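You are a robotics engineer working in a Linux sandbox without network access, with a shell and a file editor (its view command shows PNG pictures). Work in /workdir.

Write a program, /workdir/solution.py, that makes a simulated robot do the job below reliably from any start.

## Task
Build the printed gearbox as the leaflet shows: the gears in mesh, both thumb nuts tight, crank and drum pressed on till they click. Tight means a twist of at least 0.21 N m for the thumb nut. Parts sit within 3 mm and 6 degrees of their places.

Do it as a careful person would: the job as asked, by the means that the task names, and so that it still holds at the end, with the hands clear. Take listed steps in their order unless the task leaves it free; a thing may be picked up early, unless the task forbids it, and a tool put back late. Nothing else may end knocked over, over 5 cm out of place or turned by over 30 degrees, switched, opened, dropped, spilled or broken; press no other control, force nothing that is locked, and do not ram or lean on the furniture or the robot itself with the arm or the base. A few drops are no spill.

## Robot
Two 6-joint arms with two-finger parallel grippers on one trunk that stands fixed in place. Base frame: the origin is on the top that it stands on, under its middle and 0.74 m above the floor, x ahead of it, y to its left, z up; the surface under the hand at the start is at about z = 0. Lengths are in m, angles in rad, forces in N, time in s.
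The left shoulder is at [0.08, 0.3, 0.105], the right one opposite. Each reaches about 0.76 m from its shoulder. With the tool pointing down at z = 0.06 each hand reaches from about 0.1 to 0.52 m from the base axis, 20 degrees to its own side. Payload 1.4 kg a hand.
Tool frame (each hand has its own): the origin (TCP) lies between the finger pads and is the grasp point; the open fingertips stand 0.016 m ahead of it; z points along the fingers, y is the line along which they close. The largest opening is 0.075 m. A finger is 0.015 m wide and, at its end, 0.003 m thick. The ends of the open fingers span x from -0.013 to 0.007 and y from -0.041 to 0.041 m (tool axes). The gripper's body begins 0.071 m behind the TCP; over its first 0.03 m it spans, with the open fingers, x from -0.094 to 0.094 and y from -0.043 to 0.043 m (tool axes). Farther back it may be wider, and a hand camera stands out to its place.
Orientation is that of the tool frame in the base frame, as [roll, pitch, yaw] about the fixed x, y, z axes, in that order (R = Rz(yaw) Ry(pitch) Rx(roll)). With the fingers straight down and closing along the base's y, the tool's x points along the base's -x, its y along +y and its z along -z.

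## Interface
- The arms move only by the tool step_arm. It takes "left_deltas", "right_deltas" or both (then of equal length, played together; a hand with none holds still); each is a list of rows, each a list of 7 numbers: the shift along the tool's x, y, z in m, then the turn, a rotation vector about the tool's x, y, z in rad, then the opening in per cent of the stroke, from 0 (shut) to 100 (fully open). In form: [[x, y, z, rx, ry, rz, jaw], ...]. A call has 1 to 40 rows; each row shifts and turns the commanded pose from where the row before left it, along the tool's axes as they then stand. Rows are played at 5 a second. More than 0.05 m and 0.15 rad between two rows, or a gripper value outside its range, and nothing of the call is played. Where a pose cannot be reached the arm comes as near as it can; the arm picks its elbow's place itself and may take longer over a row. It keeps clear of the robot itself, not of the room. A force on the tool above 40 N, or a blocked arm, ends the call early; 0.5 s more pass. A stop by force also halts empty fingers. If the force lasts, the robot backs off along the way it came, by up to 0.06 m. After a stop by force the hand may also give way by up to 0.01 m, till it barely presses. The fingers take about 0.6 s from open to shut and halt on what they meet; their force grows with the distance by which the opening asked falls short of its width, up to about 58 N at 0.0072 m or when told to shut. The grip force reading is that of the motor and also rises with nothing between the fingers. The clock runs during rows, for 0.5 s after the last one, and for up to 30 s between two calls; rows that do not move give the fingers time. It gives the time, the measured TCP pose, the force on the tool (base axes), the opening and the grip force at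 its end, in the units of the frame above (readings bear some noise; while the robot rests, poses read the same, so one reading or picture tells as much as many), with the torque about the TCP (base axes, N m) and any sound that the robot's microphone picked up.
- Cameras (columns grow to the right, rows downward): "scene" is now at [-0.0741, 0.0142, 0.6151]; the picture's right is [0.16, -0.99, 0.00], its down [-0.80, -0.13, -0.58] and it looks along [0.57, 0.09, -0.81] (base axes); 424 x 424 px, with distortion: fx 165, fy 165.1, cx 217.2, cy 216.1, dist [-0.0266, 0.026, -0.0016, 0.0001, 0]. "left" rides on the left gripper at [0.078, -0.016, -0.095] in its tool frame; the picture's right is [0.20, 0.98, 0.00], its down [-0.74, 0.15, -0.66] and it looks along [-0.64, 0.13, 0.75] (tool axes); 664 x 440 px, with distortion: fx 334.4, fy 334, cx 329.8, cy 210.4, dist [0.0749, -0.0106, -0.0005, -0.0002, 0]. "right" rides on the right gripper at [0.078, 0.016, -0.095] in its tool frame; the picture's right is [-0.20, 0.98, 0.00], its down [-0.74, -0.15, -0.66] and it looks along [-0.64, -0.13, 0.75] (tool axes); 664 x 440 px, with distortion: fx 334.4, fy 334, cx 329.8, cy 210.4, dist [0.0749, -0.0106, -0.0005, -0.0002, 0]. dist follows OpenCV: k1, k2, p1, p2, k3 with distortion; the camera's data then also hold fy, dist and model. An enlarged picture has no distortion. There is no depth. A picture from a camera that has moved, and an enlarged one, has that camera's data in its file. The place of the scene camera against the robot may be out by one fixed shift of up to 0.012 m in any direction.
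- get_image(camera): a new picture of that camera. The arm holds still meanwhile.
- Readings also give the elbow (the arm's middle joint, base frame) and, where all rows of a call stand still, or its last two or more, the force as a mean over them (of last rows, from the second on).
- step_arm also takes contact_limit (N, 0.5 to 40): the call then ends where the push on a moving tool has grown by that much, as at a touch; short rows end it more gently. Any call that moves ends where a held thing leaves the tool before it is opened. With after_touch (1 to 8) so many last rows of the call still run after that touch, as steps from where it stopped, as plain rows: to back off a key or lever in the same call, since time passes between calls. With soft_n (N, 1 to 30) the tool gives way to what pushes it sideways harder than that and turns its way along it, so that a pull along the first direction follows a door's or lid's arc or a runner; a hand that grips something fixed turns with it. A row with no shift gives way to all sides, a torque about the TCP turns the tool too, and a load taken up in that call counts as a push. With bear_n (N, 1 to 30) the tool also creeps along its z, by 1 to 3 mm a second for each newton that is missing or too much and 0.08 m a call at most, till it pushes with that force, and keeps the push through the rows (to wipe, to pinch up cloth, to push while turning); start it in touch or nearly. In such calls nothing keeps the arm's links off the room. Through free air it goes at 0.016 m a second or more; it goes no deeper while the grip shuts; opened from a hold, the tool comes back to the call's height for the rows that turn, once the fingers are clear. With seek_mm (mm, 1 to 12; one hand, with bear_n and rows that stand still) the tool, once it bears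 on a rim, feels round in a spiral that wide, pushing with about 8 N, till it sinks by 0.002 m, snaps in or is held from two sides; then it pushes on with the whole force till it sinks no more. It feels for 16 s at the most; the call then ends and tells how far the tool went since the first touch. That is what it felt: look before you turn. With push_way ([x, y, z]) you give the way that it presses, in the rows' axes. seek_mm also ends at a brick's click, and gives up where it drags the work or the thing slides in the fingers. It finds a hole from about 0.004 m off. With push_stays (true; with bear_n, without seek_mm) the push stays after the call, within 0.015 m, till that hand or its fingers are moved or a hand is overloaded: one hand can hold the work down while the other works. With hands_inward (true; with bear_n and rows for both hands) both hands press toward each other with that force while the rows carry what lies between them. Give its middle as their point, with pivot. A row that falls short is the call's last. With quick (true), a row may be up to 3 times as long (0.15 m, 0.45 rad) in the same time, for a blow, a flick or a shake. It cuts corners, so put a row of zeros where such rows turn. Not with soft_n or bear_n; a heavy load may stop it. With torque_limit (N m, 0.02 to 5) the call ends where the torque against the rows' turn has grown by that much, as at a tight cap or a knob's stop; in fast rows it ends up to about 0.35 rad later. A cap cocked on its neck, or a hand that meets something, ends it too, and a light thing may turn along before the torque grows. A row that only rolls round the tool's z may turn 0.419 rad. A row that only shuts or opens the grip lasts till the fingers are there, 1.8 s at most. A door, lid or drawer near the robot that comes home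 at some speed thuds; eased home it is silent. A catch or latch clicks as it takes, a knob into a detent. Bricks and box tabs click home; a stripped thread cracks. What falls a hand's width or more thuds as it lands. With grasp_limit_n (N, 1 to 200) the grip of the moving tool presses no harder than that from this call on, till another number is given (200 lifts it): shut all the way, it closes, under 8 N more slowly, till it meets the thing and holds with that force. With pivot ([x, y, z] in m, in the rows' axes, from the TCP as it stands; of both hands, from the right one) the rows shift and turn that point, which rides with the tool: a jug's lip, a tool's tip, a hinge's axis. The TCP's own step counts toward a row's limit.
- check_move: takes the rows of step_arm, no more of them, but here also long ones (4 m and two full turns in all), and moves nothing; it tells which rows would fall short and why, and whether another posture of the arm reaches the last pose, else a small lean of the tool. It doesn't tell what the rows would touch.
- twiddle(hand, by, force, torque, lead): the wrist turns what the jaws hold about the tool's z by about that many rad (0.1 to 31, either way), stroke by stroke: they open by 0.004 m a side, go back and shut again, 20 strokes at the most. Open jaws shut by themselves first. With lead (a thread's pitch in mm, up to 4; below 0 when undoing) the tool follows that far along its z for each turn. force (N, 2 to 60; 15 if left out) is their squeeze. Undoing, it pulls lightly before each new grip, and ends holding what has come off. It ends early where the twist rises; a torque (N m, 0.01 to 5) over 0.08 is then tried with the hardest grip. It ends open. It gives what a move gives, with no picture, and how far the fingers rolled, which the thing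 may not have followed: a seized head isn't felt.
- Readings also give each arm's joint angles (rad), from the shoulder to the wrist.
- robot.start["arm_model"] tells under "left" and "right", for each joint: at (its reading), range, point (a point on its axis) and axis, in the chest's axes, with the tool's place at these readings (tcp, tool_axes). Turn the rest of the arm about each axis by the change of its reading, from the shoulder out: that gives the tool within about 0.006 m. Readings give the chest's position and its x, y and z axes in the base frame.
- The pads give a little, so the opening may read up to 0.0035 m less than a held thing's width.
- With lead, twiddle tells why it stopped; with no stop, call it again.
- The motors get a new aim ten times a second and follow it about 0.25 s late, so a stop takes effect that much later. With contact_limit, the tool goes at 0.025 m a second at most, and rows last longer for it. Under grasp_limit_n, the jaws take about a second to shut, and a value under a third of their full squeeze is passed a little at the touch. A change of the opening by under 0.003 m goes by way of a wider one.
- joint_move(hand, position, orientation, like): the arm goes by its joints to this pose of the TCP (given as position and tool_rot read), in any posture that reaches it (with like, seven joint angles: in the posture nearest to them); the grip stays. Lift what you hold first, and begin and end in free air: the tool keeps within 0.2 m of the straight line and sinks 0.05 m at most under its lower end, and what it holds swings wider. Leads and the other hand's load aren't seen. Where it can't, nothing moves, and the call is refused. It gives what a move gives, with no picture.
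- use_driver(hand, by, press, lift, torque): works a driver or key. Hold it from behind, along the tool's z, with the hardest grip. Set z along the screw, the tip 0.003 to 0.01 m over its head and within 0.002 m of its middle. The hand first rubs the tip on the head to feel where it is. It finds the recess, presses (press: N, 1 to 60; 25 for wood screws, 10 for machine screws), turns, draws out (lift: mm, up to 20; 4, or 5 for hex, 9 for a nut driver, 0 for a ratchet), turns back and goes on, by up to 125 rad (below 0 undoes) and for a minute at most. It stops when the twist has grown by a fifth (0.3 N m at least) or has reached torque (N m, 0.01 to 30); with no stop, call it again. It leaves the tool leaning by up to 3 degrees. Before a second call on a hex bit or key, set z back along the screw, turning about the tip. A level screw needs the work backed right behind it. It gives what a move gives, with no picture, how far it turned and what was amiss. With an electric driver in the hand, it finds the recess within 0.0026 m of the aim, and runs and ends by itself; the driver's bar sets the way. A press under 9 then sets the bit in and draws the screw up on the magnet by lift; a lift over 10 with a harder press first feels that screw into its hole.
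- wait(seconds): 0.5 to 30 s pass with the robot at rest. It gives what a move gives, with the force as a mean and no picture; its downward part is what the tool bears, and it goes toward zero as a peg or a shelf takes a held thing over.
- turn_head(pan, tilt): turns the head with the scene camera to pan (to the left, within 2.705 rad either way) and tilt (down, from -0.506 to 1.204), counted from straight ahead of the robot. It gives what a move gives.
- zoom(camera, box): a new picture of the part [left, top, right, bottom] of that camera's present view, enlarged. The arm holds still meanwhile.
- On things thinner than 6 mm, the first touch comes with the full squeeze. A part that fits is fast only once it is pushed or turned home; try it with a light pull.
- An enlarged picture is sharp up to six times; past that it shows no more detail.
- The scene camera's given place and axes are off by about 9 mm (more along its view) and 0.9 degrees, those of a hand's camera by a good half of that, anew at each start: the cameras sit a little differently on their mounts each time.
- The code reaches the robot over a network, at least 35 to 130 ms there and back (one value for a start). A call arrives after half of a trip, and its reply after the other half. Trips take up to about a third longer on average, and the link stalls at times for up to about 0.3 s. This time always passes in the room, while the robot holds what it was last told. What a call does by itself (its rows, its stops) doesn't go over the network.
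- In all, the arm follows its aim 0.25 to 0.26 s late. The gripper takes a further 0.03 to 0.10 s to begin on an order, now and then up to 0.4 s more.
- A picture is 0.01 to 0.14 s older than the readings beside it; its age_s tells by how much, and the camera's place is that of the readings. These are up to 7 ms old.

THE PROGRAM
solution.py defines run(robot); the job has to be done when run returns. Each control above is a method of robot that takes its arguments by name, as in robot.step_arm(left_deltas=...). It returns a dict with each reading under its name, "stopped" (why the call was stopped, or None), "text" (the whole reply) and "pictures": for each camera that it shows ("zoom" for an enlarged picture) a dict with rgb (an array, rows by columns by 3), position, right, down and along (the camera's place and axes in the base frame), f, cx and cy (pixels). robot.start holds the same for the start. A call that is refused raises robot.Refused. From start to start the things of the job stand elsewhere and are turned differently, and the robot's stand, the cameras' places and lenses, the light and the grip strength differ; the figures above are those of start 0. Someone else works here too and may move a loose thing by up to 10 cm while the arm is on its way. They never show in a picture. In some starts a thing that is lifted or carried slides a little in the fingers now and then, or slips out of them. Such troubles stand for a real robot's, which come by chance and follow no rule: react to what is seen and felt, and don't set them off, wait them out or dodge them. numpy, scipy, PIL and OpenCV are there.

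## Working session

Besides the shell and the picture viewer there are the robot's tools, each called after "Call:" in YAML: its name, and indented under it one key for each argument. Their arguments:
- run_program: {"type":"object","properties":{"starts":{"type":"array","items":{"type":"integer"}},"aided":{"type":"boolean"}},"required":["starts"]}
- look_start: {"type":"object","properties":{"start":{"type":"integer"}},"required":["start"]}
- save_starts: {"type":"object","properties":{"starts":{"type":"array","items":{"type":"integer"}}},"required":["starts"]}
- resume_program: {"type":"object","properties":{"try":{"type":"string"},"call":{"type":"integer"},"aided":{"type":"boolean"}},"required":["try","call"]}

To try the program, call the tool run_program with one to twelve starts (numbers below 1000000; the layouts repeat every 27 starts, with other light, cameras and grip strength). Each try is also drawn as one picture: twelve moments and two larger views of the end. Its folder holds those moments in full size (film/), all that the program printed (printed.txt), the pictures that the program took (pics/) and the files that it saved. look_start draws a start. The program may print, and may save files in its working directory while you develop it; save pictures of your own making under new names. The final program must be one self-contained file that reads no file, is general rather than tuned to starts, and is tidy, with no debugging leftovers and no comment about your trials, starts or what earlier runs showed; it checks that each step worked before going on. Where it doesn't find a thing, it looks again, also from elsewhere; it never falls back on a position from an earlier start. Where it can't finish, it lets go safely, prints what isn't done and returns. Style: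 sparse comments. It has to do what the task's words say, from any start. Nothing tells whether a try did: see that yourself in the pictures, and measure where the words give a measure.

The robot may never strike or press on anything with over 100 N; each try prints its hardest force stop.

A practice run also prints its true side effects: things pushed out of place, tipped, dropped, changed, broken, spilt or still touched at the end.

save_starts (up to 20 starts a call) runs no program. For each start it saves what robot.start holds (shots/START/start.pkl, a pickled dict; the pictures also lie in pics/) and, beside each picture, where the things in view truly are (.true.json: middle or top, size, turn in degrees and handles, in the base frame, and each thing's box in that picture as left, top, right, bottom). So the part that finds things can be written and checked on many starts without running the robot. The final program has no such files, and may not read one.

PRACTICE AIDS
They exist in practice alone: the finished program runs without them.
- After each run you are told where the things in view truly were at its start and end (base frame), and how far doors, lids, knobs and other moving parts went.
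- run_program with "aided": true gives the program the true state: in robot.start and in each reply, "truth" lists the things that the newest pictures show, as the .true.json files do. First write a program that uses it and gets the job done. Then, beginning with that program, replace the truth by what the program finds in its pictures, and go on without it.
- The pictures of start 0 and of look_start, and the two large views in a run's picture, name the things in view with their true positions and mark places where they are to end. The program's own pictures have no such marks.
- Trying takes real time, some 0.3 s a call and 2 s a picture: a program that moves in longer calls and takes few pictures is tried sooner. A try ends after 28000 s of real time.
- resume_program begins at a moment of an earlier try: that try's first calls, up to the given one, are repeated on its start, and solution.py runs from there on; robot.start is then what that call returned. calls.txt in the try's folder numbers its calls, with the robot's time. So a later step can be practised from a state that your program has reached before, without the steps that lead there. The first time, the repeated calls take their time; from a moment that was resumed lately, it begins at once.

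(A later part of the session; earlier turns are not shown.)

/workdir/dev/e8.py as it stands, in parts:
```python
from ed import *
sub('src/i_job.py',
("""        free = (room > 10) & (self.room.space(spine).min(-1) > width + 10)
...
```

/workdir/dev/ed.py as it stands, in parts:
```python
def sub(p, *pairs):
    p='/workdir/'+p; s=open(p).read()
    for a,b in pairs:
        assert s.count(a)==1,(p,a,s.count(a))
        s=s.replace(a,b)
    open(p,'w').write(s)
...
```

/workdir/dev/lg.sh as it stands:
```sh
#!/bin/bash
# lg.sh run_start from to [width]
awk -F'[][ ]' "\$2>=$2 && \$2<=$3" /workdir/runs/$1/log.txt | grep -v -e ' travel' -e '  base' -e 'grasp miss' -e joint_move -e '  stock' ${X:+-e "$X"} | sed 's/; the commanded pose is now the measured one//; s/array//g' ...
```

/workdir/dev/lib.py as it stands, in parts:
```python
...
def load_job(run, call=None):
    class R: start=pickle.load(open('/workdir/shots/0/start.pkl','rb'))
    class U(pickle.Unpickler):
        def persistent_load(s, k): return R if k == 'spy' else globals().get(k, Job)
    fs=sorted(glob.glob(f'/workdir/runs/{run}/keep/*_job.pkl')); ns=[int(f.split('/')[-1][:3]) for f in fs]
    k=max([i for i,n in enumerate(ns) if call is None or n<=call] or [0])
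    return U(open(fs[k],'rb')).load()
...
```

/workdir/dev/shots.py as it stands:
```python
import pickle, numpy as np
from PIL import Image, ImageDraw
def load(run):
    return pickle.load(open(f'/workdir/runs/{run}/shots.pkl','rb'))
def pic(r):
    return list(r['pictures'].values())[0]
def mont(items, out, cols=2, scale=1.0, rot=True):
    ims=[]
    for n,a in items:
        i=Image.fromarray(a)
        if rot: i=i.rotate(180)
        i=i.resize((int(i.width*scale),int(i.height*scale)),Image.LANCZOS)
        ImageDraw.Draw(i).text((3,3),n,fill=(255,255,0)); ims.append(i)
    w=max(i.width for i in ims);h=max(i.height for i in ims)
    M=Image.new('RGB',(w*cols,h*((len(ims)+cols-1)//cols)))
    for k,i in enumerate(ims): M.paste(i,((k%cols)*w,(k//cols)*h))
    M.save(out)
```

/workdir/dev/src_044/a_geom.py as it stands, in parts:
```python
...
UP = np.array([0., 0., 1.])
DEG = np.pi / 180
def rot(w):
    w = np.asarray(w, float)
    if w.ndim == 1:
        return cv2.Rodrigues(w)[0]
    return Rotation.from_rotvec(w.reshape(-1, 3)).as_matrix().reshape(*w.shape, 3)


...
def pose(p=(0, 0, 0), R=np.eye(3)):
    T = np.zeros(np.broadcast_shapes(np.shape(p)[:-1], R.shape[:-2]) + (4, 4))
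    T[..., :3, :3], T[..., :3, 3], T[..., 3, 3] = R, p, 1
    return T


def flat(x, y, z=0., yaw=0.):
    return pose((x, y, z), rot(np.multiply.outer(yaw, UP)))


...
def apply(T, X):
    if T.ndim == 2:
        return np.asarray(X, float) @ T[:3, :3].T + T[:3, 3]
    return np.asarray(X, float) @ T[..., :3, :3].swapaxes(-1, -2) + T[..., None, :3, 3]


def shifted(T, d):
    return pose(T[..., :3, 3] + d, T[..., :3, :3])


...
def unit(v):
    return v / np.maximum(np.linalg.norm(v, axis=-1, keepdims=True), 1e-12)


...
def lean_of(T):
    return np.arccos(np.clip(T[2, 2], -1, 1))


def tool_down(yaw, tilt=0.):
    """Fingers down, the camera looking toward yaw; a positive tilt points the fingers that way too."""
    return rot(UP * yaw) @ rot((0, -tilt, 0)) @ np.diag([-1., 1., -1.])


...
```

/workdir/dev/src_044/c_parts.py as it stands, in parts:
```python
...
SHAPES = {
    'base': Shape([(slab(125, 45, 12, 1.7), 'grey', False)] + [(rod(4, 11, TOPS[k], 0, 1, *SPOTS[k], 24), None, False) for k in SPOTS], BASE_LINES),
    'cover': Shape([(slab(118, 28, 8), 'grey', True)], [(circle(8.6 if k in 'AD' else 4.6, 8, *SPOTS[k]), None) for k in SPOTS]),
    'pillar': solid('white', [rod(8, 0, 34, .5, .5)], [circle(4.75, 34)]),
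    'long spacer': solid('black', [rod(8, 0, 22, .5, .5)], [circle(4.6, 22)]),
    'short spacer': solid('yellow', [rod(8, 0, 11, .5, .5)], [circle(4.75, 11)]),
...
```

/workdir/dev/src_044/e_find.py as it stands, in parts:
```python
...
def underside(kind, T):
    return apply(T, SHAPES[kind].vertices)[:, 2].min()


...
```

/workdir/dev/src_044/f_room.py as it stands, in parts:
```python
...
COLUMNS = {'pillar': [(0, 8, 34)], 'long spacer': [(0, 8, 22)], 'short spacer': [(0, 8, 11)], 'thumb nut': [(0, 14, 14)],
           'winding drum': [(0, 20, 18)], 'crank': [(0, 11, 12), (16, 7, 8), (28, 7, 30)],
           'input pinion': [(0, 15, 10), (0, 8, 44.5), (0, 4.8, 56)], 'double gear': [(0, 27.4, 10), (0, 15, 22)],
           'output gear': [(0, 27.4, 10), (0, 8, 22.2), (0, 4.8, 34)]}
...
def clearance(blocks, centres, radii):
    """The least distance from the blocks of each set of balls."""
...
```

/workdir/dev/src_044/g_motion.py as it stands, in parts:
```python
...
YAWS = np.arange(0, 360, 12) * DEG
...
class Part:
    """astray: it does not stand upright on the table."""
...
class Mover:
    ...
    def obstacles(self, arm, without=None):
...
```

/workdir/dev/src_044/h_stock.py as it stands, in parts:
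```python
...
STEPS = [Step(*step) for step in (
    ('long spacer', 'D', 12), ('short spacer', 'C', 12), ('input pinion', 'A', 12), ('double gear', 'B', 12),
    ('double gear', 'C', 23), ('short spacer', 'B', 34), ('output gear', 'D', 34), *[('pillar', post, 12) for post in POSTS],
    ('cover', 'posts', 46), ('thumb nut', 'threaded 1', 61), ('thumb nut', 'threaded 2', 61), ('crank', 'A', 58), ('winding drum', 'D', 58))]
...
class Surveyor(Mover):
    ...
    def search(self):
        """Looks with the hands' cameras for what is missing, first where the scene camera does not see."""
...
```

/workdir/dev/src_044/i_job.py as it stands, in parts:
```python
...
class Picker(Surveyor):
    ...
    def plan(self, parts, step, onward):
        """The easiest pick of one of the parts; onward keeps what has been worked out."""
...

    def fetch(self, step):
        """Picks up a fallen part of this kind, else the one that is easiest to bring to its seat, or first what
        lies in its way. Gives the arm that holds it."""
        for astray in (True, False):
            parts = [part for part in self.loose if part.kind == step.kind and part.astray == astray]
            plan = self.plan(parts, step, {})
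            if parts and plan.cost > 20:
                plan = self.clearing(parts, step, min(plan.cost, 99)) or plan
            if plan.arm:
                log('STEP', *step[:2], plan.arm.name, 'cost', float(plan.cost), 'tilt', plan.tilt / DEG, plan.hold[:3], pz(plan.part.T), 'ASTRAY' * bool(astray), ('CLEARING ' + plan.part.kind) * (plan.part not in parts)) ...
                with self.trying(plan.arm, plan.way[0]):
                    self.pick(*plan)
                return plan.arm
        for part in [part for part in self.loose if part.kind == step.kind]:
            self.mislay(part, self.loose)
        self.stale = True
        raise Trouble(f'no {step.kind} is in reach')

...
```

```bash
cd /workdir; for s in 124 126 127 128 129 130 131 132 133 134 135; do echo "== $s"; grep -E "SWUNG|straighten|seated crank" runs/045_start$s/log.txt | cut -c1-130; done; X=zzzz dev/lg.sh 045_start128 740 890 170 | grep -v patches | head -70
```

```text
== 124
[874 1807s] SWUNG -6
[879 1811s]   seated crank share 0.95 n 153 off [ 0.3 -0.4 -6.2 -0.6 -0.1  0.8] yawsd 0.15 no truth
[879 1811s]   straighten -6.24
[886 1818s]   seated crank share 0.96 n 154 off [ 0.3 -0.3 -0.   0.3 -0.7  0.6] yawsd 0.15 no truth
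== 126
[783 1416s] SWUNG -6
[788 1419s]   seated crank share 0.87 n 135 off [ 0.2  0.  -6.4  1.2 -0.2  2. ] yawsd 0.18 no truth
[788 1419s]   straighten -6.42
[795 1427s]   seated crank share 0.87 n 134 off [ 0.2  0.1 -0.3  1.1 -0.3  2.1] yawsd 0.17 no truth
== 127
[765 1499s] SWUNG -9
[770 1503s]   seated crank share 0.92 n 156 off [-0.2 -0.4 -8.7 -0.8  0.4  1. ] yawsd 0.16 no truth
[770 1503s]   straighten -8.66
[777 1511s]   seated crank share 0.93 n 154 off [-0.1 -0.4 -8.9 -0.7  0.1  0.9] yawsd 0.16 no truth
[777 1511s]   straighten -8.94
[784 1519s]   seated crank share 0.94 n 154 off [-0.2 -0.4 -1.2 -0.7  0.2  1.2] yawsd 0.15 no truth
== 128
[677 1240s] SWUNG 6
[682 1245s]   seated crank share 0.88 n 145 off [-0.2 -0.4  5.8 -0.2  0.4  1.4] yawsd 0.15 no truth
[682 1245s]   straighten 5.82
[689 1253s]   seated crank share 0.91 n 149 off [-0.2 -0.3  0.8 -0.1  0.2  1.4] yawsd 0.16 no truth
== 129
[758 1350s] SWUNG -6
[763 1354s]   seated crank share 0.84 n 131 off [-0.1 -0.4 -6.  -0.5  0.4  0.4] yawsd 0.17 no truth
[763 1354s]   straighten -5.96
[770 1362s]   seated crank share 0.88 n 135 off [-0.2 -0.5  0.2 -0.8  0.5  0.5] yawsd 0.15 no truth
== 130
[935 1621s] SWUNG -9
[940 1625s]   seated crank share 0.91 n 141 off [-0.1  0.2 -8.1  1.1  0.2  1.8] yawsd 0.15 no truth
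[940 1625s]   straighten -8.07
[947 1633s]   seated crank share 0.91 n 135 off [-0.   0.2 -0.9  0.8  0.1  1.9] yawsd 0.15 no truth
== 131
[726 1305s] SWUNG -6
[731 1309s]   seated crank share 0.91 n 142 off [ 0.1 -0.2 -5.6 -0.1  0.1  0.7] yawsd 0.16 no truth
[731 1309s]   straighten -5.62
[738 1317s]   seated crank share 0.90 n 142 off [ 0.  -0.3  0.2 -0.  -0.1  0.3] yawsd 0.16 no truth
== 132
[923 1622s] SWUNG -6
[928 1627s]   seated crank share 0.83 n 128 off [-0.4 -0.6 -5.4 -0.4  0.7 -0. ] yawsd 0.18 no truth
[928 1627s]   straighten -5.38
[935 1634s]   seated crank share 0.82 n 121 off [-0.4 -0.5  0.8 -0.8  0.8  0.4] yawsd 0.17 no truth
== 133
[928 1747s] SWUNG 9
[933 1751s]   seated crank share 0.86 n 135 off [-0.1 -0.5  8.3 -0.5 -0.1  0.2] yawsd 0.17 no truth
[933 1751s]   straighten 8.28
[940 1758s]   seated crank share 0.91 n 139 off [-0.  -0.5  0.6 -0.3 -0.4  0.2] yawsd 0.15 no truth
== 134
[860 1579s] SWUNG -9
[865 1583s]   seated crank share 0.93 n 139 off [-0.3  0.1 -8.9  1.4  0.1  1.3] yawsd 0.15 no truth
[865 1583s]   straighten -8.87
[872 1590s]   seated crank share 0.94 n 144 off [-0.2  0.1 -0.   1.5  0.2  2.4] yawsd 0.15 no truth
== 135
[729 1312s] SWUNG -6
[734 1316s]   seated crank share 0.85 n 137 off [-0.3 -0.3 -5.  -0.5  0.5  1.1] yawsd 0.18 no truth
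[734 1316s]   straighten -5.00
[741 1323s]   seated crank share 0.86 n 142 off [-0.2 -0.4  1.4 -0.6  0.5  1.1] yawsd 0.20 no truth
[741 1317s]   held winding drum share 0.94 n 168 support 0.69 moved [ 0.1  0.4 -0.4 -1.3 -0.3 -0.1] lean 0.66 no truth
[744 1320s]   over [-0.2  0.5 11.5] aim [0. 0. 0.] 0.00
[745 1322s]   lower 3.50 height 4.84 [-0.8 -1.6  4.5] F [0.3 0.  1.1]
[746 1323s]   lower -2.50 height -0.15 [-0.1  0.  -0.8] F [1.9 0.  9.1]
[747 1324s]   lower -5.00 height 0.14 [-0.7 -1.  -1.2] F [ 1.6  2.4 13.6]
[748 1326s]   lower -8.00 height 0.09 [-1.3 -1.  -2. ] F [ 1.3  2.2 19. ]
[749 1328s] TROUBLE Trouble('the winding drum does not click') 
[749 1328s] SET DOWN winding drum (230.3 527.6 26.3 yaw 155.9 lean 140.0) cost 53.55 tool tilt 39.42 will lie (225.0 530.0 18.0 yaw 155.9 lean 180.0)
[752 1348s]   held winding drum share 0.98 n 163 support 0.83 moved [ 0.  -0.1  0.3 -0.1  0.  -0. ] lean 140.23 no truth
[770 1361s] INSPECT winding drum [225.1 534.1   9. ] no truth
[778 1375s]   any winding drum 0.97 [0.98, 1.0] (221.8 535.7 1.9 yaw -51.4 lean 1.1) rivals [(0.97, 1), (0.97, 1), (0.42, 17), (0.97, 1), (0.97, 1), (0.97, 1), (0.4, 38),
[778 1375s] STEP winding drum D left cost 28.42 tilt 42.00 (40, 11, 0.0) (222.0 535.4 19.9 yaw 128.6 lean 178.9) ASTRAY 
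[781 1382s]   sight winding drum score 0.92 share 0.94 moved [ 0.1 -0.6  1.5] (222.0 534.8 21.4 yaw 130.6 lean 179.1) no truth
[783 1383s]   sight winding drum score 0.94 share 0.93 moved [-0.8 -0.5 -0.3] (221.3 534.4 21.2 yaw 130.3 lean 179.1) no truth
[786 1388s]   gap 38.50 of 40
[787 1389s] SET DOWN winding drum (163.6 76.5 23.4 yaw 95.1 lean 103.0) cost 32.96 tool tilt 34.54 will lie (163.9 76.5 20.0 yaw 99.8 lean 90.0)
[790 1402s]   held winding drum share 0.76 n 132 support 0.49 moved [-0.4  0.3  1.7 -0.7 -1.1  0.9] lean 103.50 no truth
[808 1415s] INSPECT winding drum [164.7  65.1  15. ] no truth
[816 1431s]   any winding drum 0.90 [0.86, 0.99] (149.4 71.0 21.7 yaw 107.1 lean 90.7) rivals [(0.9, 89), (0.9, 90), (0.9, 90), (0.9, 90), (0.89, 89), (0.2, 61), (0.21, 6
[816 1431s] STEP winding drum D right cost 9.26 tilt 42.00 (40, 11, 0.0) (167.1 74.2 21.5 yaw -72.9 lean 89.3) ASTRAY 
[819 1441s]   check 17 right hand would fall short: row 17 (row 17: the arm would meet the robot's body; short by 0.01 m and 0.0 rad; no clear posture reaches the last po
[819 1441s] TROUBLE NoWay('there is no free way') 
[819 1441s] STEP winding drum D right cost 10.34 tilt -20.00 (40, 11, 0.0) (167.1 74.2 21.5 yaw -72.9 lean 89.3) ASTRAY 
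[822 1449s]   sight winding drum score 0.88 share 0.77 moved [1.3 7.4 6.7] (168.4 81.6 28.2 yaw -78.3 lean 90.0) no truth
[825 1451s]   sight winding drum score 0.88 share 0.74 moved [ 0.3 -0.3  0.3] (168.7 81.3 28.4 yaw -77.8 lean 89.9) no truth
[827 1453s]   sight winding drum score 0.84 share 0.70 moved [ 0.4  0.4 -0. ] (169.1 81.7 28.4 yaw -80.0 lean 90.1) no truth
[830 1458s]   gap 38.10 of 40
[831 1460s] SET DOWN winding drum (188.7 36.0 9.1 yaw -121.6 lean 28.0) cost 7.65 tool tilt 42.07 will lie (190.0 40.0 0.0 yaw -120.0 lean 0.0)
[834 1470s]   held winding drum share 0.72 n 127 support 0.24 moved [-0.1  0.8 -0.3  0.2 -0.2  0.7] lean 28.20 no truth
[852 1483s] INSPECT winding drum [195.   45.5   9. ] no truth
[860 1500s]   any winding drum 0.98 [0.99, 0.99] (193.7 44.9 1.3 yaw -156.8 lean 0.4) rivals [(0.97, 0), (0.98, 0), (0.49, 18), (0.97, 0), (0.98, 0), (0.65, 11), (0.97, 0
[860 1500s] STEP winding drum D left cost 1.29 tilt 0.00 (40, 1.5, 0.0) (193.7 44.9 1.3 yaw -156.8 lean 0.0)  
[863 1508s]   sight winding drum score 0.94 share 0.98 moved [ 0.3 -1.  -0.1] (194.0 44.0 1.2 yaw -156.9 lean 0.5) no truth
[865 1510s]   sight winding drum score 0.94 share 0.98 moved [0.3 0.6 0.1] (194.3 44.6 1.3 yaw -156.8 lean 0.5) no truth
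[868 1515s]   gap 37.80 of 40
[872 1521s]   held winding drum share 0.92 n 172 support 0.69 moved [ 0.1 -0.7  0.2  0.4 -0.9  0.9] lean 0.34 no truth
[875 1524s]   over [ 0.1  0.3 12. ] aim [0. 0. 0.] 0.00
[876 1526s]   lower 3.50 height 3.69 [-0.1  0.4  3.6] F [ 1.7 -0.9 -0.3]
[877 1527s]    < step_arm {} None heard: snap
[877 1527s]   lower -2.50 height 0.13 [-0.3  0.3 -0.5] F [ 4.6 -1.2  9.7]
[881 1531s]   seated winding drum share 0.99 n 203 off [-0.4 -0.4  0.3 -0.2  0.5 -0. ] yawsd 1.22 no truth
[881 1531s] RECOVERED / mounted winding drum
[885 1537s] DONE real 2223.91
[886 1537s] truth []
```

```bash
cd /workdir; nproc; cat src/f_room.py; sed -n 60,155p src/a_geom.py; grep -h -E "sight .* moved" runs/04[0145]_start*/log.txt runs/038_start*/log.txt | python3 -c "
import sys,re,numpy as np
v=np.array([[float(x) for x in re.search(r'moved \[([^]]*)\]',l)[1].split()] for l in sys.stdin])
n=np.hypot(v[:,0],v[:,1]); print(np.sort(n[n>25]).round().tolist())"
```

```text
2


# Upright cylinders around each part: offset along its x, radius, height.
COLUMNS = {'pillar': [(0, 8, 34)], 'long spacer': [(0, 8, 22)], 'short spacer': [(0, 8, 11)], 'thumb nut': [(0, 14, 14)],
           'winding drum': [(0, 20, 18)], 'crank': [(0, 11, 12), (16, 7, 8), (28, 7, 30)],
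           'input pinion': [(0, 15, 10), (0, 8, 44.5), (0, 4.8, 56)], 'double gear': [(0, 27.4, 10), (0, 15, 22)],
           'output gear': [(0, 27.4, 10), (0, 8, 22.2), (0, 4.8, 34)]}


def block(T, half_x, half_y, radius, top, bottom=-1e3, slope=0.):
    """An obstacle: a rounded box that may lean toward its x."""
    return (*T[:2, 3], yaw_of(T), half_x, half_y, radius, top, bottom, slope)


# The camera mast and the arms' feet, with the room that the robot keeps from them.
BODY = [block(flat(28, 0), 0, 0, 27, 700, slope=-.425), block(flat(15, 0), 0, 0, 44, 19),
        *[block(flat(60, y), 34, 97, 0, 57) for y in (-300, 300)]]
BODY_HULLS = [np.vstack([circle(22, 0, 28), circle(22, 350, -120)]), rod(42, 0, 15, x=15),
              *[hull for y in (-300, 300) for hull in (rod(50, 0, 140, x=60, y=y), box((26, 94), (y - 97, y + 97), (0, 15)))]]


def blocks_of(kind, T, margin=0.):
    highest = apply(T, SHAPES[kind].vertices)[:, 2].max()
    if kind == 'base':
        return [block(T, 125, 45, margin, 12)] + [block(T @ flat(*SPOTS[k]), 0, 0, 4 + margin, TOPS[k]) for k in SPOTS]
    if kind == 'cover':
        return [block(T, 118, 28, margin, highest)]
    if lean_of(T) > 7 * DEG:
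        return [block(pose(middle_of(kind, T)), 0, 0, SHAPES[kind].radius + margin, highest)]
    return [block(T @ flat(x, 0), 0, 0, r + margin, T[2, 3] + top) for x, r, top in COLUMNS[kind]]


def clearance(blocks, centres, radii):
    """The least distance from the blocks of each set of balls."""
    blocks, flock = np.array(blocks, np.float32), centres.reshape(-1, 3)
    low, high = flock.min(0), flock.max(0)
    apart = np.linalg.norm(blocks[:, :2] - np.clip(blocks[:, :2], low[:2], high[:2]), axis=1) - blocks[:, 3:6].sum(1)
    x, y, yaw, half_x, half_y, radius, top, bottom, slope = blocks[(apart < 90) & (blocks[:, 6] > low[2] - 90)].T
    X, Y, Z = np.moveaxis(centres.astype(np.float32), -1, 0)[..., None]
    u, v = (X - x) * np.cos(yaw) + (Y - y) * np.sin(yaw) - slope * Z, (Y - y) * np.cos(yaw) - (X - x) * np.sin(yaw)
    side = np.hypot(np.maximum(np.abs(u) - half_x, 0), np.maximum(np.abs(v) - half_y, 0)) - radius
    above = np.maximum(Z - top, bottom - Z)
    distance = np.where((side > 0) & (above > 0), np.hypot(side, above), np.maximum(side, above))
    return (distance.min(-1, initial=90) - radii).min(-1)


def edge_line(along, out):
    """The line out = a + b * along that most of the points lie on, and which of them do."""
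    slopes = np.linspace(-.2, .2, 81)
    offsets = out - slopes[:, None] * along
    votes = (np.abs(offsets[:, :, None] - offsets[:, None]) < 4).sum(2) - 20 * np.abs(slopes)[:, None]
    k, i = np.unravel_index(votes.argmax(), votes.shape)
    on = np.abs(offsets[k] - offsets[k, i]) < 7
    return np.median(offsets[k, on]), slopes[k], on


class Room:
    """The table as the scene camera shows it, the walls, and the leaflet that leans at the back."""
    CELL, CORNER = 4., np.array([-160., -520.])

    def __init__(self, views):
        xs, ys = (self.CORNER[k] + self.CELL * np.arange(n) for k, n in enumerate((280, 340)))
        grid = np.stack([*np.meshgrid(xs, ys, indexing='ij'), np.zeros((len(xs), len(ys)))], -1)
        bare, self.seen = np.zeros((2, *grid.shape[:2]), bool)
        for view in sorted(views, key=lambda v: v.f):
            P = view.pixel(grid)
            bare = np.where(view.usable(P), sample(view.colour('table'), P) > .5, bare)
            self.seen |= view.usable(P)
        bare = cv2.morphologyEx(bare.astype(np.uint8), cv2.MORPH_OPEN, np.ones((3, 3)))
        labels = cv2.connectedComponents(bare, connectivity=4)[1]
        sizes = np.bincount(labels.ravel(), bare.ravel())
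        self.bare = (sizes > .15 * sizes.max())[labels]

        rows = (xs > 100) & self.bare.any(1)
        a, b, _ = edge_line(xs[rows], np.where(self.bare, ys, -1e3).max(1)[rows] + self.CELL / 2)
        self.walls = [block(flat(0, a, 0, np.arctan(b)) @ flat(0, 500), 2e3, 500, 5, 2e3)]
        columns = (ys > -330) & (ys < a + b * 500 - 15) & self.bare.any(0)
        ys, depth = ys[columns], np.where(self.bare.T, xs, -1e3).max(1)[columns] + self.CELL / 2
        far = depth > np.percentile(depth, 92) - 40
        a, b, _ = edge_line(ys[far], depth[far])
        self.walls.append(block(flat(a, 0, 0, -np.arctan(b)) @ flat(500, 0), 500, 2e3, 5, 2e3))
        near = depth < a + b * ys - 40
        if near.sum() > 25:
            a, b, on = edge_line(ys[near], depth[near])
            foot = max(np.split(ys[near][on], np.nonzero(np.diff(ys[near][on]) > 80)[0] + 1), key=len)
            self.walls.append(block(flat(a, 0, 0, -np.arctan(b)) @ flat(100, foot[0] + 215), 100, 225, 5, 280, slope=.42))

    def allowed(self, points):
        """Which of the points lie where a part could."""
        inside = clearance(self.walls, points[:, None] * (1, 1, 0), 0) > 0 if len(points) else True
        return inside & (points[:, 0] > -110) & (points[:, 1] > -380) & (np.abs(np.hypot(points[:, 0] - 20, points[:, 1]) - 500) < 455)

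    def cell(self, points):
        return tuple(np.moveaxis(np.clip(np.round((points[..., :2] - self.CORNER) / self.CELL), 0, np.array(self.bare.shape) - 1).astype(int), -1, 0))

    def cells(self, step):
        """Points all over the table."""
        points = box(*[self.CORNER[k] + np.arange(0, self.bare.shape[k] * self.CELL, step) for k in (0, 1)], [0])
        return points[self.allowed(points)]

    def discount(self, points):
        """Counts the small spots at these points as bare table."""
        _, labels, stats, _ = cv2.connectedComponentsWithStats(1 - self.bare.astype(np.uint8))
        spots = labels[self.cell(points)]
        self.bare |= np.isin(labels, spots[stats[spots, 4] * self.CELL ** 2 < 3e4])

    def space(self, points):
        """How much bare table there is around each point."""
        return cv2.distanceTransform(self.bare.astype(np.uint8), cv2.DIST_L2, 3)[self.cell(points)] * self.CELL


def untwist(x):
    return pose(x[3:], rot(x[:3]))


def adjoint(T):
    R = T[:3, :3]
    return np.block([[R, 0 * R], [np.cross(T[:3, 3], R.T).T, R]])


def between(A, B, count):
    """Poses on the straight way from A to B, both included."""
    k = np.linspace(0, 1, count)[:, None]
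    return pose(A[:3, 3] + k * (B[:3, 3] - A[:3, 3]), A[:3, :3] @ rot(k * rotvec(A[:3, :3].T @ B[:3, :3])))


def unit(v):
    return v / np.maximum(np.linalg.norm(v, axis=-1, keepdims=True), 1e-12)


def yaw_of(T):
    return np.arctan2(T[1, 0], T[0, 0])


def lean_of(T):
    return np.arccos(np.clip(T[2, 2], -1, 1))


def tool_down(yaw, tilt=0.):
    """Fingers down, the camera looking toward yaw; a positive tilt points the fingers that way too."""
    return rot(UP * yaw) @ rot((0, -tilt, 0)) @ np.diag([-1., 1., -1.])


class Chain:
    """Kinematics of one arm. Joints: turret, shoulder, elbow, wrist pitch, wrist swing, roll."""
    USED = [0, 1, 3, 4, 5, 6]
    SQUARE = np.array([0, 0, 1, 1, 1, 0]) * np.pi / 2

    def __init__(self, model, chest):
        at, self.limits, point, axis = (np.array(model[k], float)[self.USED] for k in ('at', 'range', 'point', 'axis'))
        self.limits[2, 0] = .4
        self.zero, self.points, self.axes = at, point * 1e3 + chest, unit(axis)
        self.tcp = pose(np.array(model['tcp']) * 1e3 + chest, Rotation.from_matrix(np.array(model['tool_axes']).T).as_matrix())
        self.tcp, (self.points, self.axes) = self.forward(self.SQUARE), self.lines(self.SQUARE)
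        self.zero, self.sense = self.SQUARE, np.sign(self.axes[0, 2])
        foot, shoulder, elbow, pitch, hinge, roll = self.points
        self.foot = foot[:2]
        self.shoulder = np.array([shoulder[0] - foot[0], shoulder[2]])
        self.upper, self.fore = elbow[2] - shoulder[2], (pitch - elbow)[[0, 2]]
        self.drop = pitch[2] - hinge[2]
        self.wrist = apply(inv(self.tcp), (roll[0], roll[1], hinge[2]))

    def links(self, q):
        """How each link has moved from the square posture."""
        R = rot(self.axes * (q - self.zero)[..., None])
        turns = np.moveaxis(pose(self.points - (R @ self.points[..., None])[..., 0], R), -3, 0)
        return list(accumulate(turns, np.matmul))

    def forward(self, q):
        return self.links(q)[5] @ self.tcp

    def lines(self, q):
        M = np.array(self.links(q))
        return apply(M, self.points[:, None])[:, 0], (M[:, :3, :3] @ self.axes[..., None])[..., 0]

    def levers(self, q):
        """How much farther out than usual the weight hangs from shoulder, elbow and wrist."""
        slope = q[..., 1] + q[..., 2] - np.pi / 2
        hand = 150 * np.cos(slope + q[..., 3])
        fore = self.fore[0] * np.cos(slope) + self.fore[1] * np.sin(slope) + .6 * hand
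        return np.stack([self.upper * np.sin(q[..., 1]) + fore - 350, fore - 250, hand], -1) / 300

    def solve(self, T):
        """Joint angles for one pose or a stack of poses; NaN where the arm is too short."""
        R = T[..., :3, :3]
        w = T[..., :3, 3] + R @ self.wrist
        bearing = np.arctan2(w[..., 1] - self.foot[1], w[..., 0] - self.foot[0])
        c, s = np.cos(bearing), np.sin(bearing)
        out, side = np.stack([c, s, 0 * c], -1), np.stack([-s, c, 0 * c], -1)
        z = R[..., 2]
        tilt = np.arctan2((z * out).sum(-1), -z[..., 2])
        r = np.hypot(w[..., 0] - self.foot[0], w[..., 1] - self.foot[1]) - self.drop * np.sin(tilt) - self.shoulder[0]
        h = w[..., 2] + self.drop * np.cos(tilt) - self.shoulder[1]
        a, b, d = self.upper, np.hypot(*self.fore), np.hypot(r, h)
        with np.errstate(invalid='ignore'):
            q1 = np.arctan2(r, h) - np.arccos((a * a + d * d - b * b) / (2 * a * d))
            q2 = np.arccos((d * d - a * a - b * b) / (2 * a * b)) + np.arctan2(self.fore[1], self.fore[0])
        hinge = out * np.cos(tilt)[..., None] + UP * np.sin(tilt)[..., None]
        q4 = np.pi / 2 - self.sense * np.arcsin(np.clip((z * side).sum(-1), -1, 1))
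        q5 = self.sense * np.arctan2((hinge * R[..., 1]).sum(-1), -(hinge * R[..., 0]).sum(-1))
        return np.stack([self.sense * bearing, q1, q2, np.pi - tilt - q1 - q2, q4, q5], -1)

    def margin(self, q):
        """Distance to the nearest joint limit; negative where the pose is out of reach."""
        return np.nan_to_num(np.minimum(q - self.limits[:, 0], self.limits[:, 1] - q).min(-1), nan=-1.)
[26.0, 28.0, 30.0, 32.0, 33.0, 34.0, 40.0, 55.0, 60.0, 66.0, 68.0, 73.0, 160.0]
```

```bash
cd /workdir; X=zzzz dev/lg.sh 045_start133 270 560 200 | grep -v -e patches -e lower -e " over" | head -90
```

```text
[273 399s]   seated output gear share 0.98 n 256 off [ 0.   0.1  0.1  0.5  0.9 -0.5] yawsd 0.11 no truth
[273 399s] RECOVERED / mounted output gear
[273 399s] STEP pillar threaded 1 left cost 1.54 tilt 8.00 (16, 17, 0.0) (84.4 -124.2 0.0 yaw 0.0 lean 0.0)  
[278 410s]   sight pillar score 0.98 share 0.88 moved [0.2 0.  4.1] (84.5 -124.1 4.1 yaw 2.1 lean 0.8) no truth
[280 411s]   sight pillar score 0.98 share 0.90 moved [-2.3  0.3  0.6] (82.2 -123.2 3.8 yaw 3.2 lean 0.8) no truth
[284 417s]   gap 14.30 of 16
[288 423s]   held pillar share 0.77 n 81 support 0.46 moved [-0.4 -0.1  1.5 -0.  -0.2  0.5] lean 0.14 no truth
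[300 436s]   seated pillar share 0.61 n 71 off [-0.2 -0.1  4.3  0.4  0.4  0.3] yawsd 3.26 no truth
[300 436s] RECOVERED / mounted pillar
[300 436s] STEP pillar plain 1 left cost 3.21 tilt 24.00 (16, 17, 0.0) (378.8 -116.6 0.0 yaw 0.4 lean 0.0)  
[303 441s]   sight pillar score 0.96 share 0.97 moved [-1.5  1.4 -2.6] (377.3 -115.2 -2.6 yaw 0.3 lean 0.6) no truth
[305 443s]   sight pillar score 0.96 share 0.91 moved [-2.1 -0.2 -0.5] (375.8 -115.9 -1.8 yaw -4.0 lean 0.5) no truth
[309 448s]   gap 14.90 of 16
[312 453s] DROPPED pillar at (381.6 80.0 123.1 yaw 108.7 lean 160.7)
[314 455s] TROUBLE Dropped('the pillar slipped out of the fingers') 
[328 460s] INSPECT pillar [379.1  23.1  15. ] no truth
[336 503s]   any pillar 0.75 [0.9, 0.65] (347.1 37.4 20.4 yaw -179.9 lean 93.3) rivals [(0.7, 82), (0.74, 90), (0.71, 89), (0.59, 88), (0.54, 75), (0.58, 82), (0.75, 93), (0.66, 80), (0.42, 71), (0.32
[336 503s] STEP pillar plain 1 right cost 5.07 tilt 0.00 (16, 17, 0.0) (287.6 -241.4 0.0 yaw -0.9 lean 0.0)  
[341 524s]   sight pillar score 1.00 share 0.96 moved [ 0.7  2.3 -1. ] (288.3 -239.1 -1.0 yaw -2.1 lean 0.2) no truth
[343 526s]   sight pillar score 0.99 share 0.92 moved [-0.4 -1.4 -0.3] (287.9 -240.5 -1.3 yaw -4.6 lean 0.5) no truth
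[346 530s]   gap 14.50 of 16
[347 532s] SET DOWN pillar (155.0 40.0 0.0 yaw 72.0 lean 0.0) cost 2.52 tool tilt 0.23 will lie (155.0 40.0 0.0 yaw 72.0 lean 0.0)
[350 539s]   held pillar share 1.00 n 81 support 0.44 moved [ 0.1  0.3  1.4 -1.2 -0.   1.3] lean 0.44 no truth
[354 545s] STEP pillar plain 1 left cost 1.20 tilt 0.00 (16, 17, 0.0) (155.0 40.0 0.0 yaw 72.0 lean 0.0)  
[359 557s]   sight pillar score 0.92 share 0.93 moved [-1.1  1.7  1.5] (153.9 41.7 1.5 yaw 64.6 lean 0.4) no truth
[361 559s]   sight pillar score 0.93 share 0.91 moved [-0.3  0.   0.2] (153.7 41.6 1.6 yaw 64.4 lean 0.3) no truth
[364 563s]   gap 14.20 of 16
[368 569s]   held pillar share 0.63 n 60 support 0.40 moved [ 0.1 -0.1 -0.5 -0.1 -0.1 -0.3] lean 0.46 no truth
[379 582s]   seated pillar share 0.73 n 84 off [-0.  -0.2 -0.5 -0.2 -0.3 -1.3] yawsd 3.63 no truth
[379 582s] RECOVERED / mounted pillar
[379 582s] STEP pillar plain 2 right cost 1.56 tilt 8.00 (16, 17, 0.0) (474.3 -217.4 0.0 yaw -0.2 lean 0.0)  
[384 594s]   sight pillar score 1.00 share 0.99 moved [-0.1  2.8 -2.3] (474.2 -214.7 -2.3 yaw -0.5 lean 0.4) no truth
[386 596s]   sight pillar score 1.00 share 0.95 moved [-0.2 -0.1 -0.4] (474.0 -214.8 -2.6 yaw -1.3 lean 0.5) no truth
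[390 602s]   gap 14.60 of 16
[394 609s]   held pillar share 0.79 n 79 support 0.43 moved [-0.5  0.2  0.4 -1.6 -0.2  1.1] lean 0.39 no truth
[405 622s]   seated pillar share 0.69 n 81 off [ 0.2 -0.2  1.1  0.4 -0.2  0.5] yawsd 4.51 no truth
[405 622s] RECOVERED / mounted pillar
[405 622s] TROUBLE Trouble('no pillar is in reach') 
[419 631s] INSPECT pillar [378.9  22.6  15. ] no truth
[427 673s]   any pillar 0.66 [0.77, 0.6] (346.6 36.7 18.9 yaw -120.6 lean 90.1) rivals [(0.61, 92), (0.27, 71), (0.66, 90), (0.2, 79), (0.63, 89), (0.27, 91), (0.36, 74), (0.21, 67), (0.31, 94), (0.16
[427 673s] TROUBLE Trouble('no pillar is in reach') 
[441 692s] INSPECT pillar [378.9  22.6  15. ] no truth
[449 733s]   any pillar 0.71 [0.66, 0.82] (347.0 36.3 19.1 yaw 68.9 lean 90.5) rivals [(0.71, 90), (0.6, 89), (0.68, 89), (0.65, 86), (0.23, 71), (0.68, 89), (0.3, 63), (0.46, 86), (0.17, 59), (0.35, 
[449 733s] TROUBLE Trouble('no pillar is in reach') 
[463 751s] INSPECT pillar [378.8  22.7  15. ] no truth
[471 785s]   any pillar 0.76 [0.86, 0.72] (378.0 18.8 20.5 yaw -119.2 lean 90.0) rivals [(0.74, 89), (0.75, 90), (0.75, 89), (0.62, 86), (0.76, 89), (0.37, 72), (0.38, 89), (0.22, 68), (0.39, 76), (0.
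[471 785s] TROUBLE Trouble('no pillar is in reach') 
[485 799s] INSPECT pillar [378.9  22.6  15. ] no truth
[493 828s]   any pillar 0.69 [0.62, 0.85] (349.2 37.1 27.4 yaw 132.4 lean 95.1) rivals [(0.27, 84), (0.56, 81), (0.63, 85), (0.69, 95), (0.4, 62), (0.5, 89), (0.21, 60), (0.25, 54), (0.32, 46), (0.33,
[493 828s] TROUBLE Trouble('no pillar is in reach') 
[507 843s] INSPECT pillar [378.8  22.7  15. ] no truth
[515 872s]   any pillar 0.60 [0.42, 0.84] (376.6 20.1 18.4 yaw 69.8 lean 89.4) rivals [(0.51, 89), (0.53, 90), (0.45, 89), (0.6, 89), (0.35, 93), (0.15, 67), (0.15, 56), (0.41, 84), (0.11, 81), (0.53,
[515 872s] TROUBLE Trouble('no pillar is in reach') 
[529 887s] INSPECT pillar [378.8  22.7  15. ] no truth
[537 918s]   any pillar 0.63 [0.75, 0.56] (376.1 18.7 19.1 yaw -120.2 lean 89.7) rivals [(0.6, 90), (0.25, 81), (0.63, 89), (0.54, 93), (0.47, 85), (0.28, 98), (0.4, 84), (0.28, 80), (0.36, 89), (0.21
[537 918s] TROUBLE Trouble('no pillar is in reach') 
[551 931s] INSPECT pillar [378.8  22.8  15. ] no truth
[559 962s]   any pillar 0.70 [0.77, 0.67] (376.5 19.7 16.8 yaw -17.7 lean 90.3) rivals [(0.57, 89), (0.62, 91), (0.57, 90), (0.4, 75), (0.4, 81), (0.7, 90), (0.42, 67), (0.26, 69), (0.63, 90), (0.33, 
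[559 962s] STEP pillar threaded 2 left cost 35.35 tilt 0.00 (16, 25, 0.0) (346.5 35.7 16.6 yaw 162.3 lean 89.7) ASTRAY 
```

```bash
cd /workdir/dev; cat > t51.py <<'EOF'
# feasibility map near the left turret and the mast: t51.py kind...
from lib import *
job=load_job('044_start115',0); job.shunned=[]; job.loose=[]
for a in job.arms: a.held=None
job.room.walls=job.room.walls[1:]
xs=np.arange(-75,181,15); ys=np.arange(0,481,15)
for kind in sys.argv[1:]:
    step=next(s for s in STEPS if s.kind==kind); r=max(c[1] for c in COLUMNS[kind]); ow={}; t=time.time()
    out=[]
    for x in xs[::-1]:
        line=''
        for y in ys[::-1]:
            solid=min(np.hypot(max(abs(x-60)-34,0),max(abs(y-300)-97,0)),np.hypot(x-15,y)-42,np.hypot(x-60,y-300)-50)
            if solid<r+2: line+=' #'; continue
            if solid>r+75: line+='  '; continue
            p=job.plan([Part(kind,flat(x,y))],step,ow)
            c=p.cost-np.min(p.after) if p.arm else np.inf
            line+=' '+('X' if c==np.inf else 'x' if c>22 else '+' if c>10 else '.' if p.arm.name=='left' else ',')
        out.append('%4d'%x+line)
    print(kind,'%.0fs'%(time.time()-t),'(y from 480 down to 0)'); print('\n'.join(out),flush=True)
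EOF
(timeout 560 python3 t51.py 'short spacer' 'double gear' > /tmp/m1.txt &  timeout 560 python3 t51.py 'pillar' 'input pinion' > /tmp/m2.txt; wait); cat /tmp/m1.txt /tmp/m2.txt
```

```text
short spacer 57s (y from 480 down to 0)
 180                   . . . . . . .                                  
 165       . . . . . . . . . . . . . . . . . . .                      
 150     . . . . . . . . . . . . . . . . . . . . .                    
 135   . . . . . . . . . . . + . . . . . . . . . . .             . . .
 120   . . . . . . . . x X X X X , , . . . . . . . .         . . . . .
 105   . . . . . . . x X # # # # # x + . . . . . . .       . . . . . .
  90 . . . . . # # # # # # # # # # # # # # # . . . . .   . . . . . . .
  75 . . . . . # # # # # # # # # # # # # # # . . . . . . . . . , . . .
  60 . . . . . # # # # # # # # # # # # # # # . . . . . . . . , . . # #
  45 . . . . . # # # # # # # # # # # # # # # . . . . . . . . , . # # #
  30 . . . . . # # # # # # # # # # # # # # # . . . . . . . , , # # # #
  15   . . . . . . . + X # # # # # X + + . , . . . . . . . , , # # # #
   0   . . . . . . . . X X X X X X + . . . . . . . . . . . . . # # # #
 -15   . . . . . . . . . . . . . . . . . . . . . . . . , . . . . # # #
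 -30     . . . . . . . . . . . . . . . . . . . . .     . . . . . . # #
 -45       . . . . . . . . . . . . . . . . . . .       . . . . . . X X
 -60                   . . . . . . .                     . . . . . x X
 -75                                                       . . . . + +
double gear 18s (y from 480 down to 0)
 180     . . . . . . . . . . . . . . . . . . . . .                    
 165   . . . . . . . . . . . . . . . . . . . . . . .                  
 150 . . . . . . . . . . . . . . . . . . . . . . . . .         . . . .
 135 . . . . . . . . . . . # # # . . . . . . . . . . .     . . . . . .
 120 . . . . . # # # # # # # # # # # # # # # . . . . . . . . . . . . .
 105 . . . . # # # # # # # # # # # # # # # # # . . . . . . . . . . . .
  90 . . . . # # # # # # # # # # # # # # # # # . . . . . . . . . . . .
  75 . . . . # # # # # # # # # # # # # # # # # . . . . . . . . , # # #
  60 . . . . # # # # # # # # # # # # # # # # # . . . . . . . , # # # #
  45 . . . . # # # # # # # # # # # # # # # # # . . . . . . . # # # # #
  30 . . . . # # # # # # # # # # # # # # # # # . . . . . . . # # # # #
  15 . . . . # # # # # # # # # # # # # # # # # . . . . . . . # # # # #
   0 . . . . . # # # # # # # # # # # # # # # . . . . . . . . # # # # #
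 -15 . . . . . . . . . . + # # # . . . . . . . . . . . . . . # # # # #
 -30 . . . . . . . . . . . . . . . . . . . . . . . . . . . . . # # # #
 -45   . . . . . . . . . . . . . . . . . . . . . . . . . . . . . # # #
 -60     . . . . . . . . . . . . . . . . . . . . .   . . . . . . . x X
 -75           . . . . . . . . . . . . . . .           . . . . . . . +
pillar 47s (y from 480 down to 0)
 180                   . . . . . . .                                  
 165       . . . . . . . . . . . . . . . . . . .                      
 150     . . . . . . . . . . . . . . . . . . . . .                    
 135   . . . . . . . . . . . + . . . . . . . . . . .             . . .
 120   . . . . . . . . . X X X X , , . . . . . . . .         . . . . .
 105   . . . . . . . + X # # # # # + . . . . . . . .       . . . . . .
  90 . . . . . # # # # # # # # # # # # # # # . . . . .   . . . . . . .
  75 . . . . . # # # # # # # # # # # # # # # . . . . . . . . . . . . .
  60 . . . . . # # # # # # # # # # # # # # # . . . . . . . . . . . # #
  45 . . . . . # # # # # # # # # # # # # # # . . . . . . . . . . # # #
  30 . . . . . # # # # # # # # # # # # # # # . . . . . . . . , # # # #
  15   . . . . . . . . X # # # # # X + . . . . . . . . . . . . # # # #
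   0   . . . . . . . . + X X X X X . . . . . . . . . . . . . . # # # #
 -15   . . . . . . . . . + . . . . . . . . . . . . . . . . . . . # # #
 -30     . . . . . . . . . . . . . . . . . . . . .     . . . . . . # #
 -45       . . . . . . . . . . . . . . . . . . .       . . . . . . X X
 -60                   . . . . . . .                     . . . . . x X
 -75                                                       . . . . . x
input pinion 41s (y from 480 down to 0)
 180         . . . . . . . . . . . . . . . . .                        
 165     . . . . . . . . . . . . . . . . . . . . .                    
 150   . . . . . . . . . . . . . . . . . . . . . . .                  
 135   . . . . . . . . . . . + . . . . . . . . . . .           . . . .
 120 . . . . . . . . . . X # # # , , . . . . . . . . .     . . . . . .
 105 . . . . . # # # # # # # # # # # # # # # . . . . .   . . . . . . .
  90 . . . . . # # # # # # # # # # # # # # # . . . . . . . . . . . . .
  75 . . . . . # # # # # # # # # # # # # # # . . . . . . . . . . . . .
  60 . . . . . # # # # # # # # # # # # # # # . . . . . . . . . . # # #
  45 . . . . . # # # # # # # # # # # # # # # . . . . . . . . . # # # #
  30 . . . . . # # # # # # # # # # # # # # # . . . . . . . . . # # # #
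  15 . . . . . # # # # # # # # # # # # # # # . . . . . . . . . # # # #
   0 . . . . . . . . . x X # # # X . . . . . . . . . . . . . . # # # #
 -15   . . . . . . . . . + . + . . . . . . . . . . . . . . . . # # # #
 -30   . . . . . . . . . . . . . . . . . . . . . . . . . . . . . # # #
 -45     . . . . . . . . . . . . . . . . . . . . .     . . . . . . X X
 -60         . . . . . . . . . . . . . . . . .         . . . . . . . X
 -75                     . . . . .                       . . . . . . .
```

```bash
cd /workdir/dev; cat > e12.py <<'EOF'
from ed import *
sub('src/i_job.py',
("""    def fetch(self, step):
""", """    def pushes(self, arm, part):
        \"\"\"Ways for the shut fingers to push a part into the open, each as the poses above, behind and past it, and their costs.\"\"\"
        R = np.concatenate([tool_down(YAWS[::2, None], tilt) @ rot((side, 0, 0)) for tilt, side in product(np.arange(-.6, .9, .2), (-.4, 0, .4))])
        around, corners = self.obstacles(self.arms[0], part) + self.obstacles(self.arms[1], part), apply(part.T, SHAPES[part.kind].vertices)
        for ahead in rot(UP * YAWS[::2, None])[:, 0]:
            room = [clearance(around, (part.middle + ahead * way)[None], 0) for way in (0, 20, 45)]
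            if room[1] > room[0] - 1 and room[2] > room[0] + 4:
                tip = part.middle + ahead * (((corners - part.middle) @ ahead).min() - 9)
                behind = pose((*tip[:2], underside(part.kind, part.T) + 6) - R @ (2, 0, 16), R)
                ways = np.stack([behind @ flat(0, 0, -np.ptp(corners[:, 2]) - 15), behind, shifted(behind, ahead * 54)], 1)
                costs = self.costs(arm, ways[:, :2], self.obstacles(arm), 1) + 12 * np.exp((room[0] - room[2]) / 15)
                ok = costs < 30
                if ok.any():
                    costs[ok] += self.costs(arm, np.stack([ways[ok, 1:].mean(1), ways[ok, 2]], 1), self.obstacles(arm, part), 1)
                    yield costs[ok].min(), arm, ways[ok][costs[ok].argmin()]

    def fetch(self, step):
"""))
EOF
python3 e12.py; cat > t52.py <<'EOF'
from lib import *
job=load_job('044_start115',0); job.shunned=[]; job.loose=[]
for a in job.arms: a.held=None
job.room.walls=job.room.walls[1:]
for kind,x,y in [('input pinion',131,307),('short spacer',120,300),('short spacer',120,330),('short spacer',128,300),('short spacer',105,345),('short spacer',120,270),('pillar',120,300),('pillar',120,330),('short spacer',0,300),('short spacer',0,340),('short spacer',-45,10),('short spacer',0,56),('thumb nut',126,310),('thumb nut',126,-310),('short spacer',120,-330)]:
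    part=Part(kind,flat(x,y)); job.loose=[part]; t=time.time()
    o=sorted([p for a in job.arms for p in job.pushes(a,part)],key=lambda p:p[0])
    print(kind,x,y,'%.1fs'%(time.time()-t),len(o),' | '.join('%s c%.1f dir %s lean %.0f'%(a.name,c,np.round(unit(w[2,:2,3]-w[1,:2,3]),1),lean_of(-w[1])/DEG) for c,a,w in o[:3]),flush=True)
EOF
python3 t52.py
```

```text
input pinion 131 307 2.5s 6 left c10.5 dir [0.3 1. ] lean 32 | left c11.3 dir [ 0.3 -1. ] lean 32 | left c15.9 dir [-0.1  1. ] lean 32
short spacer 120 300 2.7s 3 left c35.7 dir [-0.1 -1. ] lean 32 | left c40.2 dir [-0.1  1. ] lean 32 | right cinf dir [-0.1  1. ] lean 32
short spacer 120 330 2.2s 3 left c10.8 dir [ 0.7 -0.7] lean 32 | left c14.8 dir [-0.1  1. ] lean 32 | left c17.7 dir [ 0.3 -1. ] lean 32
short spacer 128 300 2.8s 6 left c10.4 dir [0.3 1. ] lean 32 | left c10.4 dir [ 0.3 -1. ] lean 32 | left c15.9 dir [-0.1 -1. ] lean 32
short spacer 105 345 1.5s 1 left c22.2 dir [ 0.7 -0.7] lean 32
short spacer 120 270 2.6s 6 left c10.8 dir [0.7 0.7] lean 32 | left c14.7 dir [-0.1 -1. ] lean 32 | left c17.9 dir [0.3 1. ] lean 32
pillar 120 300 2.5s 3 left c35.8 dir [-0.1 -1. ] lean 32 | left c40.4 dir [-0.1  1. ] lean 32 | right cinf dir [-0.1  1. ] lean 32
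pillar 120 330 1.9s 3 left c10.9 dir [ 0.7 -0.7] lean 32 | left c14.9 dir [-0.1  1. ] lean 32 | left c17.8 dir [ 0.3 -1. ] lean 32
short spacer 0 300 2.2s 2 left cinf dir [-0.1 -1. ] lean 34 | left cinf dir [-0.1  1. ] lean 34
short spacer 0 340 1.5s 4 left c15.0 dir [-0.5 -0.9] lean 32 | left c16.1 dir [-0.8 -0.6] lean 32 | left c18.8 dir [-1.  -0.2] lean 32
short spacer -45 10 5.0s 13 left c10.3 dir [-0.1  1. ] lean 32 | left c11.0 dir [-0.5  0.9] lean 32 | left c14.4 dir [0.3 1. ] lean 32
short spacer 0 56 4.0s 10 left c9.3 dir [-1.   0.2] lean 41 | left c9.4 dir [0.9 0.4] lean 23 | left c9.5 dir [0.7 0.7] lean 23
thumb nut 126 310 2.1s 4 left c12.9 dir [ 0.3 -1. ] lean 32 | left c17.6 dir [-0.1  1. ] lean 32 | left c24.0 dir [0.3 1. ] lean 32
thumb nut 126 -310 1.8s 5 right c13.1 dir [0.3 1. ] lean 32 | right c18.0 dir [-0.1 -1. ] lean 32 | right c24.6 dir [ 0.3 -1. ] lean 32
short spacer 120 -330 1.5s 3 right c11.0 dir [0.7 0.7] lean 32 | right c14.9 dir [-0.1 -1. ] lean 32 | right c17.9 dir [0.3 1. ] lean 32
```

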